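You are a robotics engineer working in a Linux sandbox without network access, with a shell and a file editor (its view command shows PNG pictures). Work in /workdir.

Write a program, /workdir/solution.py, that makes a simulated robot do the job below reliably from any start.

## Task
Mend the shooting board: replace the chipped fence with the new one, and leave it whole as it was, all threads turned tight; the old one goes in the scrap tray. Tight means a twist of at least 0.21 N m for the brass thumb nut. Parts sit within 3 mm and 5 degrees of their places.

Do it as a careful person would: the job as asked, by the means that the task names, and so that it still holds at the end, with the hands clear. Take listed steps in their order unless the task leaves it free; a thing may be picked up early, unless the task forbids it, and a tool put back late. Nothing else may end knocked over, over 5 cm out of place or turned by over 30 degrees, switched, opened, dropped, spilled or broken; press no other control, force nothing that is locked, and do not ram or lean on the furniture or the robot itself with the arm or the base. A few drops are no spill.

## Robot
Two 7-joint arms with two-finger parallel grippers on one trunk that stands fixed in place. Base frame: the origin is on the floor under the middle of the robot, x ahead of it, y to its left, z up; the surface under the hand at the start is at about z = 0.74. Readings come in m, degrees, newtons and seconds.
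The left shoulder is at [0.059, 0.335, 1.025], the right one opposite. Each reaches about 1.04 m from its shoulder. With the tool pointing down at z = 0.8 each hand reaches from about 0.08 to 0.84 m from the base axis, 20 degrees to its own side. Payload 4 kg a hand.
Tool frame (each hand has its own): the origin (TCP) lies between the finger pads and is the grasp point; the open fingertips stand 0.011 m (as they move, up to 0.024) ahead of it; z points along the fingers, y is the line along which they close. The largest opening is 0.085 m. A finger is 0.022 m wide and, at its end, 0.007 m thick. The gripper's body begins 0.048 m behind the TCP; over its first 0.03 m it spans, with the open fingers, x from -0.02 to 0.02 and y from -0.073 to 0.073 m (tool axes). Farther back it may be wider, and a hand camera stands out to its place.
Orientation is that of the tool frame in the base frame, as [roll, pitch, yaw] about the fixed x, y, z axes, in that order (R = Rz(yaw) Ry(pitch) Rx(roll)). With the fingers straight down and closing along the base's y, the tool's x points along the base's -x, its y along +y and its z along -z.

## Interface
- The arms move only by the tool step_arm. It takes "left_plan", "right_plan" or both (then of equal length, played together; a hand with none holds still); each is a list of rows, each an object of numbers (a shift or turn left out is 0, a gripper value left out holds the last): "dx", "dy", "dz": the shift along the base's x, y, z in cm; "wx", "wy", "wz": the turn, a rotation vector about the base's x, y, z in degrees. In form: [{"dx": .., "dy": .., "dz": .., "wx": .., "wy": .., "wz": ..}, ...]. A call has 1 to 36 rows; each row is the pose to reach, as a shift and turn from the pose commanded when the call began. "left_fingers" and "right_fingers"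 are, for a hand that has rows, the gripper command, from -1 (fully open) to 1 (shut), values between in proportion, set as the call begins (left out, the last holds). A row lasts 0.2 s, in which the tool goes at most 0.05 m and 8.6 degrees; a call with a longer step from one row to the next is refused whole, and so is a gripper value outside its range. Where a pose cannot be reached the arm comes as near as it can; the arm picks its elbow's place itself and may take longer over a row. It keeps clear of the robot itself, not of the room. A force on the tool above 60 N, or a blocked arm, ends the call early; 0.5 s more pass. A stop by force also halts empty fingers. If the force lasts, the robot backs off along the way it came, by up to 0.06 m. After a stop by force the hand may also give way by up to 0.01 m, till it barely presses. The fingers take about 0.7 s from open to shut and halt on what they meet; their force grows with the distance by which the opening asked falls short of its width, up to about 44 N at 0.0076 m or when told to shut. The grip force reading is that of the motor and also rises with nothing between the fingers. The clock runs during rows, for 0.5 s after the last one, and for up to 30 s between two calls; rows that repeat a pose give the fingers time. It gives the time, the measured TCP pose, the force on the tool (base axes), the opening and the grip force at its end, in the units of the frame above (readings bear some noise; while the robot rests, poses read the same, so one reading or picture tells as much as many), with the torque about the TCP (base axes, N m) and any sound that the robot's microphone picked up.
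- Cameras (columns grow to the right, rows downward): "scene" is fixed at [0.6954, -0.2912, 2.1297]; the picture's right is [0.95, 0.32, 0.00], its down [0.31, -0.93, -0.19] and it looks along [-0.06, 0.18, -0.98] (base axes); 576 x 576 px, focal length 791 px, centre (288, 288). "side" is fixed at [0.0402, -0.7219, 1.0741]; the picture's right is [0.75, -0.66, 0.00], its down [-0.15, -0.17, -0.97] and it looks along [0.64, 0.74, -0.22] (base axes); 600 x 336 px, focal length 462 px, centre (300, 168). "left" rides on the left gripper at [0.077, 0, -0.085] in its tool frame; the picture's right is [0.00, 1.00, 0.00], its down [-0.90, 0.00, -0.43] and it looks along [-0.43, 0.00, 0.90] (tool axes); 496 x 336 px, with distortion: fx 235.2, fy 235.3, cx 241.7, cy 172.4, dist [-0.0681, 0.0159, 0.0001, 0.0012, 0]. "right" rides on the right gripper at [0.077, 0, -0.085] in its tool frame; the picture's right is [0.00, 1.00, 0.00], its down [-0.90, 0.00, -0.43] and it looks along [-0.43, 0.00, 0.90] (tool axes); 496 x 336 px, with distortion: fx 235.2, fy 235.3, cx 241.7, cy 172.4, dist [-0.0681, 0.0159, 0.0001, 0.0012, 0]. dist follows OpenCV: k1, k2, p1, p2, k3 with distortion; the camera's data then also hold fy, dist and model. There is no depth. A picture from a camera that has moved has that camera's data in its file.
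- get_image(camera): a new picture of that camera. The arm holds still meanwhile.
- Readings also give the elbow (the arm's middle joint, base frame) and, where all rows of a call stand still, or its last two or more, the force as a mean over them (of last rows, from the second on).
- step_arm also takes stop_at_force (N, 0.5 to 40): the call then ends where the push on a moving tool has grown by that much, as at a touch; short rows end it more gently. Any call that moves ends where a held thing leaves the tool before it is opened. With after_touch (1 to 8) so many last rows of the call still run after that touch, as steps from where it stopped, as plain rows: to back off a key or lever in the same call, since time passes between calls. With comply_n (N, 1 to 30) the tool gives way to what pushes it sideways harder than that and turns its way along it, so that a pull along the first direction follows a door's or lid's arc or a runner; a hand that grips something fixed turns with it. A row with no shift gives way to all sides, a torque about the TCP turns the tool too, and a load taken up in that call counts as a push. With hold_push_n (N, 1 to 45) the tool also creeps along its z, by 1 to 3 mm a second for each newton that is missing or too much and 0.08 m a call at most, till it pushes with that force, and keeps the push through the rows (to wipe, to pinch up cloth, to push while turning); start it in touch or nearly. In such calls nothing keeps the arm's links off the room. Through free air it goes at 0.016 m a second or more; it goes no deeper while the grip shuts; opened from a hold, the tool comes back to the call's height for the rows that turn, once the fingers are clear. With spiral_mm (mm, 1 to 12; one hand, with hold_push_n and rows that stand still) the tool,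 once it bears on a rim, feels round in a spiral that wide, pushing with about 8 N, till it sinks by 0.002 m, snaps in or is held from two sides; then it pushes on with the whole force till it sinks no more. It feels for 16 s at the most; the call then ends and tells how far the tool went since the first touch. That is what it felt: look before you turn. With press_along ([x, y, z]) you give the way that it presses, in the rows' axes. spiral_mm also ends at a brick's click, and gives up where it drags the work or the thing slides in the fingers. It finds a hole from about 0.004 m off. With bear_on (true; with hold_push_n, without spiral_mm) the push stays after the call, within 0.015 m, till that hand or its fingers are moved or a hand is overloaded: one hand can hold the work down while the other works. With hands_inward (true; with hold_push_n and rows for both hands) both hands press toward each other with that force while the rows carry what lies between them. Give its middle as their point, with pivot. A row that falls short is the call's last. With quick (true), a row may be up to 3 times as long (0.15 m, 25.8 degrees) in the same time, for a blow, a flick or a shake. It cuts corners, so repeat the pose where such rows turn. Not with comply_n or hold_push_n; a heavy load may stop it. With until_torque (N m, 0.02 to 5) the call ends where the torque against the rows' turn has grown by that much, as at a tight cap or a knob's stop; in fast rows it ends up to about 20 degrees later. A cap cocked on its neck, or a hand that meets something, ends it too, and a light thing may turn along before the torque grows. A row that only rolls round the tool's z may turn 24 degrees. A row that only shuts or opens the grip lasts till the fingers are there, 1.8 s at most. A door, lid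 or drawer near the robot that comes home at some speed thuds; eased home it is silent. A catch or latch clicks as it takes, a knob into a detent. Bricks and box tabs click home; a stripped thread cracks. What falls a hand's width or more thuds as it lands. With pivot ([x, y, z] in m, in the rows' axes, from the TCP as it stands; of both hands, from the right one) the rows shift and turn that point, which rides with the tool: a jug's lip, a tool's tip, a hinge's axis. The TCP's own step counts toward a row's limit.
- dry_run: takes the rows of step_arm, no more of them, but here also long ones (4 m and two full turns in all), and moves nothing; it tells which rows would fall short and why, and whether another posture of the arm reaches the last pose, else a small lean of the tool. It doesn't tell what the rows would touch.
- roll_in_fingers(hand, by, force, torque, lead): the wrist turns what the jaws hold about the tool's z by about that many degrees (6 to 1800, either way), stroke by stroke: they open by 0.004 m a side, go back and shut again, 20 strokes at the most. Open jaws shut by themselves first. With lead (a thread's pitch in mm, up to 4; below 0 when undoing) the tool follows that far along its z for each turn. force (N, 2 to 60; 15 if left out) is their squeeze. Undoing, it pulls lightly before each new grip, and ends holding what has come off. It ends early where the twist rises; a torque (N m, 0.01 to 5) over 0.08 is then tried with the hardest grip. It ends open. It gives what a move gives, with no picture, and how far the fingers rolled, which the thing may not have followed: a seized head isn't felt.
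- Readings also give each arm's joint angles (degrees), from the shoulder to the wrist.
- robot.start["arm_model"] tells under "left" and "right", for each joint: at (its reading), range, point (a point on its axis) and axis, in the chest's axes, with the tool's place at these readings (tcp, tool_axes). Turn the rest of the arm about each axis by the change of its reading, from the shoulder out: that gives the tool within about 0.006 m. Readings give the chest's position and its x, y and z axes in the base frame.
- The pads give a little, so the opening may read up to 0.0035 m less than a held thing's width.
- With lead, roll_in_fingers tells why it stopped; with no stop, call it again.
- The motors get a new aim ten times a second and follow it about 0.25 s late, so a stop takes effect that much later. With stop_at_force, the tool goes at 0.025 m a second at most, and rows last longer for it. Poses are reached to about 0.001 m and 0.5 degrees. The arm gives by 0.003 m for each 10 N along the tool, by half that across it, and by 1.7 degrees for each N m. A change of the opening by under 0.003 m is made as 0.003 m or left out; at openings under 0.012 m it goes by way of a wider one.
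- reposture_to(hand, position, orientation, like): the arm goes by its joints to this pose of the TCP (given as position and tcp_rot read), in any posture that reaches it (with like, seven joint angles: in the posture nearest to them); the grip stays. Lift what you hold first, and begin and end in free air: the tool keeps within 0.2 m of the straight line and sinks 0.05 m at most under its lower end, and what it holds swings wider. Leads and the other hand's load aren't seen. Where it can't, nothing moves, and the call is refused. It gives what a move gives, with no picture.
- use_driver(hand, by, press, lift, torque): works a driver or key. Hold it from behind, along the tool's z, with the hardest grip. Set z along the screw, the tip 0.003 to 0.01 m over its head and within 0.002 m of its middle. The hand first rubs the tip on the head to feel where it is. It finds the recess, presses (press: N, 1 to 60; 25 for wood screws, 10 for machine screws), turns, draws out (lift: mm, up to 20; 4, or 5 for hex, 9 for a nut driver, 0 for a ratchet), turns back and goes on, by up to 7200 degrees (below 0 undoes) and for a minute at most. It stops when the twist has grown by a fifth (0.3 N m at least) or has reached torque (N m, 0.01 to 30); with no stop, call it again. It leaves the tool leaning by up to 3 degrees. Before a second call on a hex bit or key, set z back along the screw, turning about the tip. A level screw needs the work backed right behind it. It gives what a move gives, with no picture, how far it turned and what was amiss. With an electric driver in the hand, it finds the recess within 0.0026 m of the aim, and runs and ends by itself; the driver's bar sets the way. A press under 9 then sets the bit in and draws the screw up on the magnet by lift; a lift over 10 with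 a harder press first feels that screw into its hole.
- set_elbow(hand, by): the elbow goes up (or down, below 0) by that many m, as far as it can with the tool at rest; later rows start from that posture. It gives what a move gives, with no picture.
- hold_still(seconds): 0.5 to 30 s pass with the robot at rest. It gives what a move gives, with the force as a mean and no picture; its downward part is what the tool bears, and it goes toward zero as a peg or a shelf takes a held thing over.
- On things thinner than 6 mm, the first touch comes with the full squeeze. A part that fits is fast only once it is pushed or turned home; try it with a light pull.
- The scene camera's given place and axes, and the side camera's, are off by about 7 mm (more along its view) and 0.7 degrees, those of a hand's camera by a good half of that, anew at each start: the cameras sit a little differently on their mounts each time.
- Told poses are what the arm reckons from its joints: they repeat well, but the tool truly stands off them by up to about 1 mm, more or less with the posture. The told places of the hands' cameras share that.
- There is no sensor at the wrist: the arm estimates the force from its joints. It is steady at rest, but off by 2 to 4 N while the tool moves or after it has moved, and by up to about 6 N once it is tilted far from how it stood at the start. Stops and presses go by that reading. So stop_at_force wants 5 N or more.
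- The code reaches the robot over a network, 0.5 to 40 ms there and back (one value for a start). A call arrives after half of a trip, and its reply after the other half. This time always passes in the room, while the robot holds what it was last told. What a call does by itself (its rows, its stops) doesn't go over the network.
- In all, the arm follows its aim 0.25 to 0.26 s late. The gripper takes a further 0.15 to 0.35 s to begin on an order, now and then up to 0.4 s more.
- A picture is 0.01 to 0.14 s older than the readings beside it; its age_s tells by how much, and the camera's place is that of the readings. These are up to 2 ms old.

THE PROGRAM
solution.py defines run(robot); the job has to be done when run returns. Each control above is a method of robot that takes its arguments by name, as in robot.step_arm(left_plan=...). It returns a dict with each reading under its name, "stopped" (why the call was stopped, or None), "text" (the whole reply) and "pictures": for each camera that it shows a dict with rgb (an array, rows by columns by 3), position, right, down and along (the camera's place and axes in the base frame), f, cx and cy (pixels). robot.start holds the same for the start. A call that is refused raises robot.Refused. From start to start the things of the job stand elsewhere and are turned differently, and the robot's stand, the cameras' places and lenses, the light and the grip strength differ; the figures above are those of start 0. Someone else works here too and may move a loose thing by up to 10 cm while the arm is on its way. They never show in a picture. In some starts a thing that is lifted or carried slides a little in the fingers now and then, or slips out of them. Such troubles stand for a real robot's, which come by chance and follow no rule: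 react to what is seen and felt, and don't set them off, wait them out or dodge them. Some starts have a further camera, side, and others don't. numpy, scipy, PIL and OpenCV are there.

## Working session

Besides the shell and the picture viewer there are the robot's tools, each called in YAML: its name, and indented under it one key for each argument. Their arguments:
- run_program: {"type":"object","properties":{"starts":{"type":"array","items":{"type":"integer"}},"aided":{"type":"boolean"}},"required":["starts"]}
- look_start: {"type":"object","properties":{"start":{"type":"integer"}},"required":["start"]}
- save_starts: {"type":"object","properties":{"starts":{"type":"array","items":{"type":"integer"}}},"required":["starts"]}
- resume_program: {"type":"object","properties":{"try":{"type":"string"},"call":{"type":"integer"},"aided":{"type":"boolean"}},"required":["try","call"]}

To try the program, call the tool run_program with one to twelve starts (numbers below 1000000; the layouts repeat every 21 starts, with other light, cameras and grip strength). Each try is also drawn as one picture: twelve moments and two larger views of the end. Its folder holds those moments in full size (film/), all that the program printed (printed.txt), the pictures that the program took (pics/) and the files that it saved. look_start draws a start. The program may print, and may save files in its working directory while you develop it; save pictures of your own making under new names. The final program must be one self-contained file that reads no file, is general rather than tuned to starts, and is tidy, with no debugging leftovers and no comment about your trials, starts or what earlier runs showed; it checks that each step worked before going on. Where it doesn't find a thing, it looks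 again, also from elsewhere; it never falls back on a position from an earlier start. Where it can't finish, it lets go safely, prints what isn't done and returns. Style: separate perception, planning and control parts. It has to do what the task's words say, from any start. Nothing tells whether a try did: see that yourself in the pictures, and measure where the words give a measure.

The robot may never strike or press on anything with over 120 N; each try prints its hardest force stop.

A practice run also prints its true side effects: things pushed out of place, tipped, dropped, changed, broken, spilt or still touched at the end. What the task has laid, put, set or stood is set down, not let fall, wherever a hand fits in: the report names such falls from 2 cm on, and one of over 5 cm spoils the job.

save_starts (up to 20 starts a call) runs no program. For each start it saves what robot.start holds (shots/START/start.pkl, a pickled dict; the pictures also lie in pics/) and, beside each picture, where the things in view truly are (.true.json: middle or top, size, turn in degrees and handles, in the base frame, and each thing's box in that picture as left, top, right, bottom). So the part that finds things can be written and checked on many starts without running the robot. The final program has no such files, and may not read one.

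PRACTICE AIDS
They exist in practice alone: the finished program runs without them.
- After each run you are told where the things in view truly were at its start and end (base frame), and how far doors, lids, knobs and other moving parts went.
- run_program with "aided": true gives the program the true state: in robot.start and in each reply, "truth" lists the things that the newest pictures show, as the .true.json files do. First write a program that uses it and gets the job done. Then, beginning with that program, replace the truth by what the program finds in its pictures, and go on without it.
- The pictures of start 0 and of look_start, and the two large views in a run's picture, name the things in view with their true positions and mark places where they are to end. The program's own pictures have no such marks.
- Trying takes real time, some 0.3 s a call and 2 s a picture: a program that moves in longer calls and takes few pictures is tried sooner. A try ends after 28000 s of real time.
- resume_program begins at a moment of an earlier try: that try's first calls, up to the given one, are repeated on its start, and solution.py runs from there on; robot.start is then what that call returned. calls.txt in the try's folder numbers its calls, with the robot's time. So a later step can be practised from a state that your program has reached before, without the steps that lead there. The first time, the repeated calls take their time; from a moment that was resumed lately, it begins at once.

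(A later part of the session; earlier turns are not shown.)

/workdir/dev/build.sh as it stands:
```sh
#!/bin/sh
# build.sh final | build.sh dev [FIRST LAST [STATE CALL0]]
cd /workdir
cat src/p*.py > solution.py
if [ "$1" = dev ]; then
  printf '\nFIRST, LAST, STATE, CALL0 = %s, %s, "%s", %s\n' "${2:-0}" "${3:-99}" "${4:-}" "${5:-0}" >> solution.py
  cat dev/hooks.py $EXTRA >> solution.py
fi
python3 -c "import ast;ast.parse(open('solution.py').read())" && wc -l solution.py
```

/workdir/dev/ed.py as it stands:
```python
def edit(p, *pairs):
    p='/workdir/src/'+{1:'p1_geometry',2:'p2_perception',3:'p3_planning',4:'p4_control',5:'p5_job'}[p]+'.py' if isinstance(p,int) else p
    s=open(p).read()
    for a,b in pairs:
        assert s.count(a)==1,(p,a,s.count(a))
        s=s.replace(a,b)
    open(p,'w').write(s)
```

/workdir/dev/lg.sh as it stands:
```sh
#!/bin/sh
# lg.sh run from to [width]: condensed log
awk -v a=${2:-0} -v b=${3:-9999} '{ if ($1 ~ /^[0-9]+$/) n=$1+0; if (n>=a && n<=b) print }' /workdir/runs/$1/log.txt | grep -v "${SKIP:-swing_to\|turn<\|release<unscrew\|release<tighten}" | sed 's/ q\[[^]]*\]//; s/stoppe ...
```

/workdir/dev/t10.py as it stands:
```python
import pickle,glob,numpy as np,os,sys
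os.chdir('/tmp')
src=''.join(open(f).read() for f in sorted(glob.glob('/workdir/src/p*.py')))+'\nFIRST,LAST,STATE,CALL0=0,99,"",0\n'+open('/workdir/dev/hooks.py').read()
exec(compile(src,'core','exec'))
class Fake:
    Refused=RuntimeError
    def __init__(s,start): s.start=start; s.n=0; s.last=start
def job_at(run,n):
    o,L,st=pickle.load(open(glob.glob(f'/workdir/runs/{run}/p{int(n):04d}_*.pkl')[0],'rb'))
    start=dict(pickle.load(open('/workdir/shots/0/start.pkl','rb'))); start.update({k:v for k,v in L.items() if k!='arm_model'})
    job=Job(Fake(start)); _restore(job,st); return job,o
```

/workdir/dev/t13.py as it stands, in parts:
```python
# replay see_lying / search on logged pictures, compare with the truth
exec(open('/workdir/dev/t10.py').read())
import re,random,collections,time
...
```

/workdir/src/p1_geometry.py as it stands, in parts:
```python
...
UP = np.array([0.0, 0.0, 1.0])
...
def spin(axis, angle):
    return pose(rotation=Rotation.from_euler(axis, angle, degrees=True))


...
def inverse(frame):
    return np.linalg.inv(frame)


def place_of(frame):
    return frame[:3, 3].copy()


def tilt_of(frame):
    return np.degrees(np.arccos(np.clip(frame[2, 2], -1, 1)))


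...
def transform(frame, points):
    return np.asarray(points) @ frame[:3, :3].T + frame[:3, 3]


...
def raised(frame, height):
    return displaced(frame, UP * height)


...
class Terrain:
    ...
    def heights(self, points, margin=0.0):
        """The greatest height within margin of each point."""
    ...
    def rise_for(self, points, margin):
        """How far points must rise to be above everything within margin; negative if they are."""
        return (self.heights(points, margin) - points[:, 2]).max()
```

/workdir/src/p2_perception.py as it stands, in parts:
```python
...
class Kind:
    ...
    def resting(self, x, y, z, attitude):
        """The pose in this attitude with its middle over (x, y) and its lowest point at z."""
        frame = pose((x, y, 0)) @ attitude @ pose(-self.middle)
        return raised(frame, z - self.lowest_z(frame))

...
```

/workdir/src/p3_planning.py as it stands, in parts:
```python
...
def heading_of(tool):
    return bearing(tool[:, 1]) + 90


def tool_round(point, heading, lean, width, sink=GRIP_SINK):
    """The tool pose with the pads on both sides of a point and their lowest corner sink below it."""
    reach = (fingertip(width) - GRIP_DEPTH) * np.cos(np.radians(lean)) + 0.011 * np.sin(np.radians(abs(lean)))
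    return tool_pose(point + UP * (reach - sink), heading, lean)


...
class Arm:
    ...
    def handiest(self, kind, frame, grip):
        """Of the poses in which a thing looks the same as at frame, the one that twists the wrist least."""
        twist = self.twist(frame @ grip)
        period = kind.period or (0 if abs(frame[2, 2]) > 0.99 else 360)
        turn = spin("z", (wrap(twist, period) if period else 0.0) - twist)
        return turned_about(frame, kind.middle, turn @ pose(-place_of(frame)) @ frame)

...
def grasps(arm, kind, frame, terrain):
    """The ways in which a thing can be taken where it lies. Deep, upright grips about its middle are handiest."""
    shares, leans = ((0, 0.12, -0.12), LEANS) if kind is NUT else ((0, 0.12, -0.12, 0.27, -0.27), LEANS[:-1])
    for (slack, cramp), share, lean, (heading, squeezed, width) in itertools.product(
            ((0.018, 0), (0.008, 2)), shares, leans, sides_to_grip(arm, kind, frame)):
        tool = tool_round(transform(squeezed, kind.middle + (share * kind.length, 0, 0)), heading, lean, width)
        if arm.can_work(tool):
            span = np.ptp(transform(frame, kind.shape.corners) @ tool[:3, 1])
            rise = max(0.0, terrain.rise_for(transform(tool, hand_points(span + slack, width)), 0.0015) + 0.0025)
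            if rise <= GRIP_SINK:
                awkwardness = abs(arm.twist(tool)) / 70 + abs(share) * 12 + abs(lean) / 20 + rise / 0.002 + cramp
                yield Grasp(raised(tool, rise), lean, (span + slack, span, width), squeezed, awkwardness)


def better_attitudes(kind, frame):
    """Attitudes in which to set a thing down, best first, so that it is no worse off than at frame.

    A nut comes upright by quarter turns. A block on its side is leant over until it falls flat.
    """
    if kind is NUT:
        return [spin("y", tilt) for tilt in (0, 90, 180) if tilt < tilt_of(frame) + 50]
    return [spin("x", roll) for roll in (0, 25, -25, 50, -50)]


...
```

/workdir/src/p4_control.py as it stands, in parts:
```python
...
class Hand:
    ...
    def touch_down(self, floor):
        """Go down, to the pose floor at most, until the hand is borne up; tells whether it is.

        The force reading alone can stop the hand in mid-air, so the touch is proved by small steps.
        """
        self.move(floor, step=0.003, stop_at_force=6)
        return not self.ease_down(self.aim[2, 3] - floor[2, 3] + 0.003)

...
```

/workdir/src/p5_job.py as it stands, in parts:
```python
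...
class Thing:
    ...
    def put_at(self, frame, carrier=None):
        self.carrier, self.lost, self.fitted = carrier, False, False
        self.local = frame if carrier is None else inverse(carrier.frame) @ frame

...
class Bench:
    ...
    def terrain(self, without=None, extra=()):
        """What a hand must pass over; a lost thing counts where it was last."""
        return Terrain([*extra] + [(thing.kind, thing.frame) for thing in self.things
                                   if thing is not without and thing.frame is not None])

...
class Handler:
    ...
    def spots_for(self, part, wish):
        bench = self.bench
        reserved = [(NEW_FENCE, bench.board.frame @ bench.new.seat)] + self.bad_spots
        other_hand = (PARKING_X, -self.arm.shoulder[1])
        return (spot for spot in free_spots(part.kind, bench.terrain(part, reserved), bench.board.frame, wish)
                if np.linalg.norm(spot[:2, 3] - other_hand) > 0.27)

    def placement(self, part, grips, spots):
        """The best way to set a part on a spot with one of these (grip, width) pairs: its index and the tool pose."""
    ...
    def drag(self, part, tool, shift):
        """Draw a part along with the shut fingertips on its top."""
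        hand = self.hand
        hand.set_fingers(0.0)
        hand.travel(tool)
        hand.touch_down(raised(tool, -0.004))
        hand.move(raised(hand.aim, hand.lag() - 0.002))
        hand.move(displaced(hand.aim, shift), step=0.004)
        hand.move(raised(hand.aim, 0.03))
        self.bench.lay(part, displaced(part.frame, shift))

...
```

```bash
cd /workdir; grep -n "PIC.*\(bar\|new\|chi\)\[[^]]*\]/[-0-9]*/\(8\|9\)[0-9] " runs/02[2-6]*/log.txt | cut -d: -f1 | uniq -c; for r in 025_start51; do dev/lg.sh $r 0 2000 200 | grep -n -A22 -m1 "PIC.*\(bar\|new\|chi\)\[[^]]*\]/[-0-9]*/\(8\|9\)[0-9] " ; done
```

```text
     25 runs/024_start35/log.txt
      6 runs/024_start36/log.txt
     10 runs/024_start37/log.txt
      5 runs/024_start41/log.txt
      3 runs/025_start37/log.txt
      4 runs/025_start44/log.txt
      5 runs/025_start45/log.txt
      3 runs/025_start50/log.txt
      3 runs/025_start51/log.txt
     15 runs/026_start34/log.txt
     11 runs/026_start55/log.txt
      4 runs/026_start58/log.txt
      4 runs/026_start61/log.txt
541: 458 PIC right new[719,-135,784]/90/0 bar[718,-183,785]/47/90 nut[679,-64,780]/-21/0 nut[748,-65,780]/-23/0 chi[695,197,758]/-90/0 board[690,-65,781]/-90/0 tray[695,197,756]/-90/0
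542-       discover clamping bar s0.92 c0.98/0.00 m[718.9,-182.5,784.1] y0.1 t92 2.6s
543- 459 782s r _inject<travel<find n5 p[718.9,-183.2,855.2] h0 e[0.0,-0.7,0.1,-0.0,0.1,0.1] F[-1.0,0.6,0.3] Tz-0.06 o52.0/0  
544- 460 PIC right new[719,-135,784]/90/0 bar[718,-183,785]/47/90 nut[679,-64,780]/-21/0 nut[748,-65,780]/-23/0 chi[695,197,758]/-90/0 board[690,-65,781]/-90/0 tray[695,197,756]/-90/0
545-       fit see_lying clamping bar s0.93 c0.98/0.37 m[718.8,-182.8,784.0] y0.4 t90 d[-0.0,-0.4,-0.1,0.0,1.4,0.3]
546- 461 784s r _inject<travel<reach_down n2 p[720.3,-182.4,838.8] h0 e[0.0,0.4,-0.6,-0.0,0.0,-0.2] F[0.1,1.2,1.5] Tz0.06 o32.0/0  
547- 462 787s r _inject<move<reach_down n8 p[720.0,-182.9,809.3] h0 e[-0.3,-0.1,0.2,0.0,0.0,-0.2] F[-0.5,2.2,1.7] Tz0.13 o32.0/0  
548- 463 788s r _inject<set_fingers<grip n1 p[720.0,-182.9,809.3] h0 e[-0.3,-0.1,0.2,0.0,0.0,-0.2] F[-0.8,2.1,1.7] Tz0.13 o14.0/33  
549- 464 789s r _inject<lift<take n1 p[720.0,-182.9,809.3] h0 e[0.0,0.0,0.0,0.0,0.0,-0.2] F[-0.6,2.0,1.9] Tz0.13 o14.0/32  
550- 465 791s r _inject<move<lift n8 p[720.1,-182.7,839.6] h0 e[0.1,0.2,-0.1,0.0,0.0,-0.2] F[-0.4,5.1,2.0] Tz-0.02 o14.0/33  
551- 466 PIC right new[719,-135,784]/90/0 bar[718,-183,815]/-93/90 nut[679,-64,780]/-21/0 nut[748,-65,780]/-23/0 chi[695,197,758]/-90/0 board[690,-65,781]/-90/0 tray[695,197,756]/-90/0
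552-       fit see_load clamping bar s0.94 c1.00/0.00 m[719.0,-182.5,816.4] y0.5 t90 d[-1.3,0.2,-0.7,0.0,-0.3,0.1]
553- 467 796s r _inject<travel<carry_over n21 p[451.8,-180.1,802.5] h-0 e[-0.0,0.0,0.1,-0.1,-0.0,0.0] F[1.1,2.4,-0.2] Tz0.3 o14.0/33  
554- 468 PIC right new[719,-135,784]/90/0 bar[450,-165,784]/-89/50 nut[679,-64,780]/-21/0 nut[748,-65,780]/-23/0 chi[695,197,758]/-90/0 board[690,-65,781]/-90/0 tray[695,197,756]/-90/0
555-       fit see_load clamping bar s0.83 c1.00/0.00 m[450.8,-164.2,783.7] y0.7 t50 d[0.2,0.9,-1.2,-0.0,0.8,0.4]
556- 469 799s r _inject<move<touch_down n14 p[451.4,-180.4,773.5] h-0 e[0.1,0.4,-0.0,0.1,0.1,-0.0] F[-0.8,2.0,3.0] Tz0.15 o14.0/33  STOP12 the force on the tool changed by as much as was asked
557- 470 800s r _inject<ease_down<touch_down n1 p[451.4,-180.7,773.4] h-0 e[0.1,0.1,1.4,0.3,0.1,0.1] F[-1.5,3.5,5.1] Tz0.14 o14.0/32  
558- 471 800s r _inject<ease_down<touch_down n1 p[451.5,-180.8,773.3] h-0 e[0.2,-0.0,2.8,0.4,0.1,0.1] F[-1.4,1.9,10.2] Tz0.17 o14.0/32  
559- 472 801s r _inject<move<set_down n2 p[451.5,-180.8,773.4] h-0 e[0.2,-0.0,0.6,0.3,0.1,0.1] F[-1.0,2.4,5.9] Tz0.16 o14.0/34  
560- 473 802s r _inject<set_fingers<release n1 p[451.3,-180.6,772.2] h0 e[-0.0,0.2,-0.6,-0.2,0.0,0.1] F[-0.4,2.7,1.0] Tz0.2 o24.8/0  
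561- 474 804s r _inject<move<back_off n5 p[450.8,-216.9,815.0] h-0 e[-0.3,-0.8,0.0,0.1,-0.1,-0.1] F[-1.0,3.4,0.3] Tz-0.04 o24.8/0  
562- 475 PIC right new[719,-135,784]/90/0 bar[450,-173,747]/-91/0 nut[679,-64,780]/-21/0 nut[748,-65,780]/-23/0 chi[695,197,758]/-90/0 board[690,-65,781]/-90/0 tray[695,197,756]/-90/0
563-       fit see_lying clamping bar s0.49 c0.94/0.45 m[450.1,-166.6,751.4] y-0.0 t50 d[-0.5,-1.5,-3.1,-0.0,0.3,-0.2]
```

```bash
cd /workdir; cat > /tmp/e.py <<'EOF'
exec(open('/workdir/dev/ed.py').read())
edit(3,
('''        tool = tool_round(transform(squeezed, kind.middle + (share * kind.length, 0, 0)), heading, lean, width)
''','''        point = transform(squeezed, kind.middle + (share * kind.length, 0, 0)) + UP * (kind.width - width) / 2
        tool = tool_round(point, heading, lean, width)
'''),
('''    """The ways in which a thing can be taken where it lies. Deep, upright grips about its middle are handiest."""
''','''    """The ways in which a thing can be taken where it lies. Deep, upright grips about its middle are handiest.

    A block on its side is taken higher up, so that the fingers stay off the table when it is leant over.
    """
'''),
('''    return [spin("x", roll) for roll in (0, 25, -25, 50, -50)]''',
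 '''    return [spin("x", roll + flip) for roll in (0, 25, -25, 50, -50) for flip in (0, 180)]'''),
)
edit(5,('hand.touch_down(raised(tool, -0.004))','hand.touch_down(raised(tool, -0.015))'))
EOF
python3 /tmp/e.py; cat > dev/t31.py <<'EOF'
exec(open('/workdir/dev/t10.py').read())
import itertools,time
job,o=job_at('027_start55',396)
r,b=job.right,job.bench
b.new.fitted=False
rng=np.random.default_rng(0)
for part in (b.bar,b.new):
  ok=0;N=0
  for k in range(14):
    x,y=rng.uniform(.45,.75),rng.uniform(-.3,.15)
    yaw=rng.uniform(-180,180)
    T=b.terrain(part)
    f=part.kind.resting(x,y,T.heights([(x,y)])[0],spin('z',yaw)@spin('x',90))
    if T.rise_for(transform(f,part.kind.shape.points),0.003)>0.001: continue
    keep=part.frame
    part.put_at(f)
    t=time.time()
    opts=r.grasps(part)
    wish=transform(b.board.frame,(-0.24,-0.1,0))
    i,tool=r.placement(part,[(g.grip,g.width) for g in opts],itertools.islice(r.spots_for(part,wish),4))
    print(part.kind.name,round(x,2),round(y,2),round(yaw),len(opts),i,None if tool is None else (place_of(tool).round(3),round(tilt_of(tool@inverse(opts[i].grip))),round(heading_of(tool))),round(time.time()-t,1))
    part.put_at(keep)
EOF
python3 dev/t31.py
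```

```text
clamping bar 0.64 -0.18 -165 62 0 (array([ 0.399, -0.078,  0.771]), 50, 0) 2.4
clamping bar 0.63 0.03 16 56 0 (array([ 0.399, -0.051,  0.771]), 50, 0) 1.3
clamping bar 0.73 0.07 -179 40 0 (array([ 0.406, -0.049,  0.773]), 50, 180) 1.3
clamping bar 0.71 -0.28 83 122 0 (array([ 0.399, -0.051,  0.771]), 50, 0) 3.7
clamping bar 0.63 -0.13 179 64 0 (array([ 0.399, -0.078,  0.771]), 50, 0) 2.5
clamping bar 0.66 -0.12 -131 94 0 (array([ 0.399, -0.078,  0.771]), 50, 0) 3.8
clamping bar 0.6 0.1 156 70 0 (array([ 0.399, -0.078,  0.771]), 50, 0) 2.8
new fence 0.72 -0.2 44 82 0 (array([ 0.399, -0.05 ,  0.779]), 50, 0) 2.5
new fence 0.48 0.07 103 124 0 (array([ 0.399, -0.049,  0.781]), 50, 0) 3.7
new fence 0.55 -0.23 -18 124 0 (array([ 0.399, -0.05 ,  0.779]), 50, 0) 4.1
new fence 0.69 -0.2 -161 60 0 (array([ 0.399, -0.079,  0.779]), 50, 0) 2.3
new fence 0.57 -0.21 -147 62 0 (array([ 0.399, -0.079,  0.779]), 50, 0) 2.4
new fence 0.58 0.13 0 56 0 (array([ 0.397, -0.049,  0.78 ]), 50, 0) 1.6
```

```bash
cd /workdir; dev/build.sh dev 7 99 /workdir/runs/026_start55/state0350.pkl 350
```

```text
1858 solution.py
```

resume_program:
  try: "026_start55"
  call: 350
  aided: true

```text
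start 55: the program ran to its end; ended at 932 s after 211 calls; force stops 0; side effects: none; picture: runs/028_start55/film.png
truly, at the start (base frame, m): new fence middle [0.597, -0.207, 0.752], turned 91.0 degrees; clamping bar middle [0.67, -0.035, 0.803], turned -90.0 degrees; brass thumb nut middle [0.62, -0.035, 0.818], turned -90.0 degrees; brass thumb nut middle [0.72, -0.035, 0.818], turned -90.0 degrees; chipped fence middle [0.67, -0.035, 0.784], turned -90.0 degrees; scrap tray top [0.645, 0.297, 0.746], turned -90.0 degrees; shooting board middle [0.64, 0.035, 0.781], turned -90.0 degrees; scrap tray middle [0.645, 0.297, 0.756], turned -90.0 degrees
truly, at the end (base frame, m): new fence middle [0.67, -0.034, 0.784], turned 90.0 degrees; clamping bar middle [0.67, -0.035, 0.803], turned 90.0 degrees; brass thumb nut middle [0.63, 0.036, 0.78], turned 39.0 degrees; brass thumb nut middle [0.72, -0.035, 0.826], turned -30.0 degrees; chipped fence middle [0.646, 0.297, 0.758], turned -90.0 degrees; scrap tray top [0.645, 0.297, 0.746], turned -90.0 degrees; scrap tray middle [0.645, 0.297, 0.756], turned -90.0 degrees
Trouble: there is no getting at the clamping bar.
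Trouble: there is no getting at the clamping bar.
Trouble: the fingers did not close on the nut.
Trouble: the fingers did not close on the nut.
Trouble: the fingers did not close on the nut.
Trouble: the fingers did not close on the nut.
Trouble: the fingers did not close on the nut.
Trouble: the fingers did not close on the nut.
Trouble: the fingers did not close on the nut.
Trouble: the fingers did not close on the nut.
Trouble: the fingers did not close on the nut.
Trouble: the fingers did not close on the nut.
Not done: screw on and tighten the far nut; screw on and tighten the near nut; check the mended board.
sim 932.1 calls 561 real 214
```

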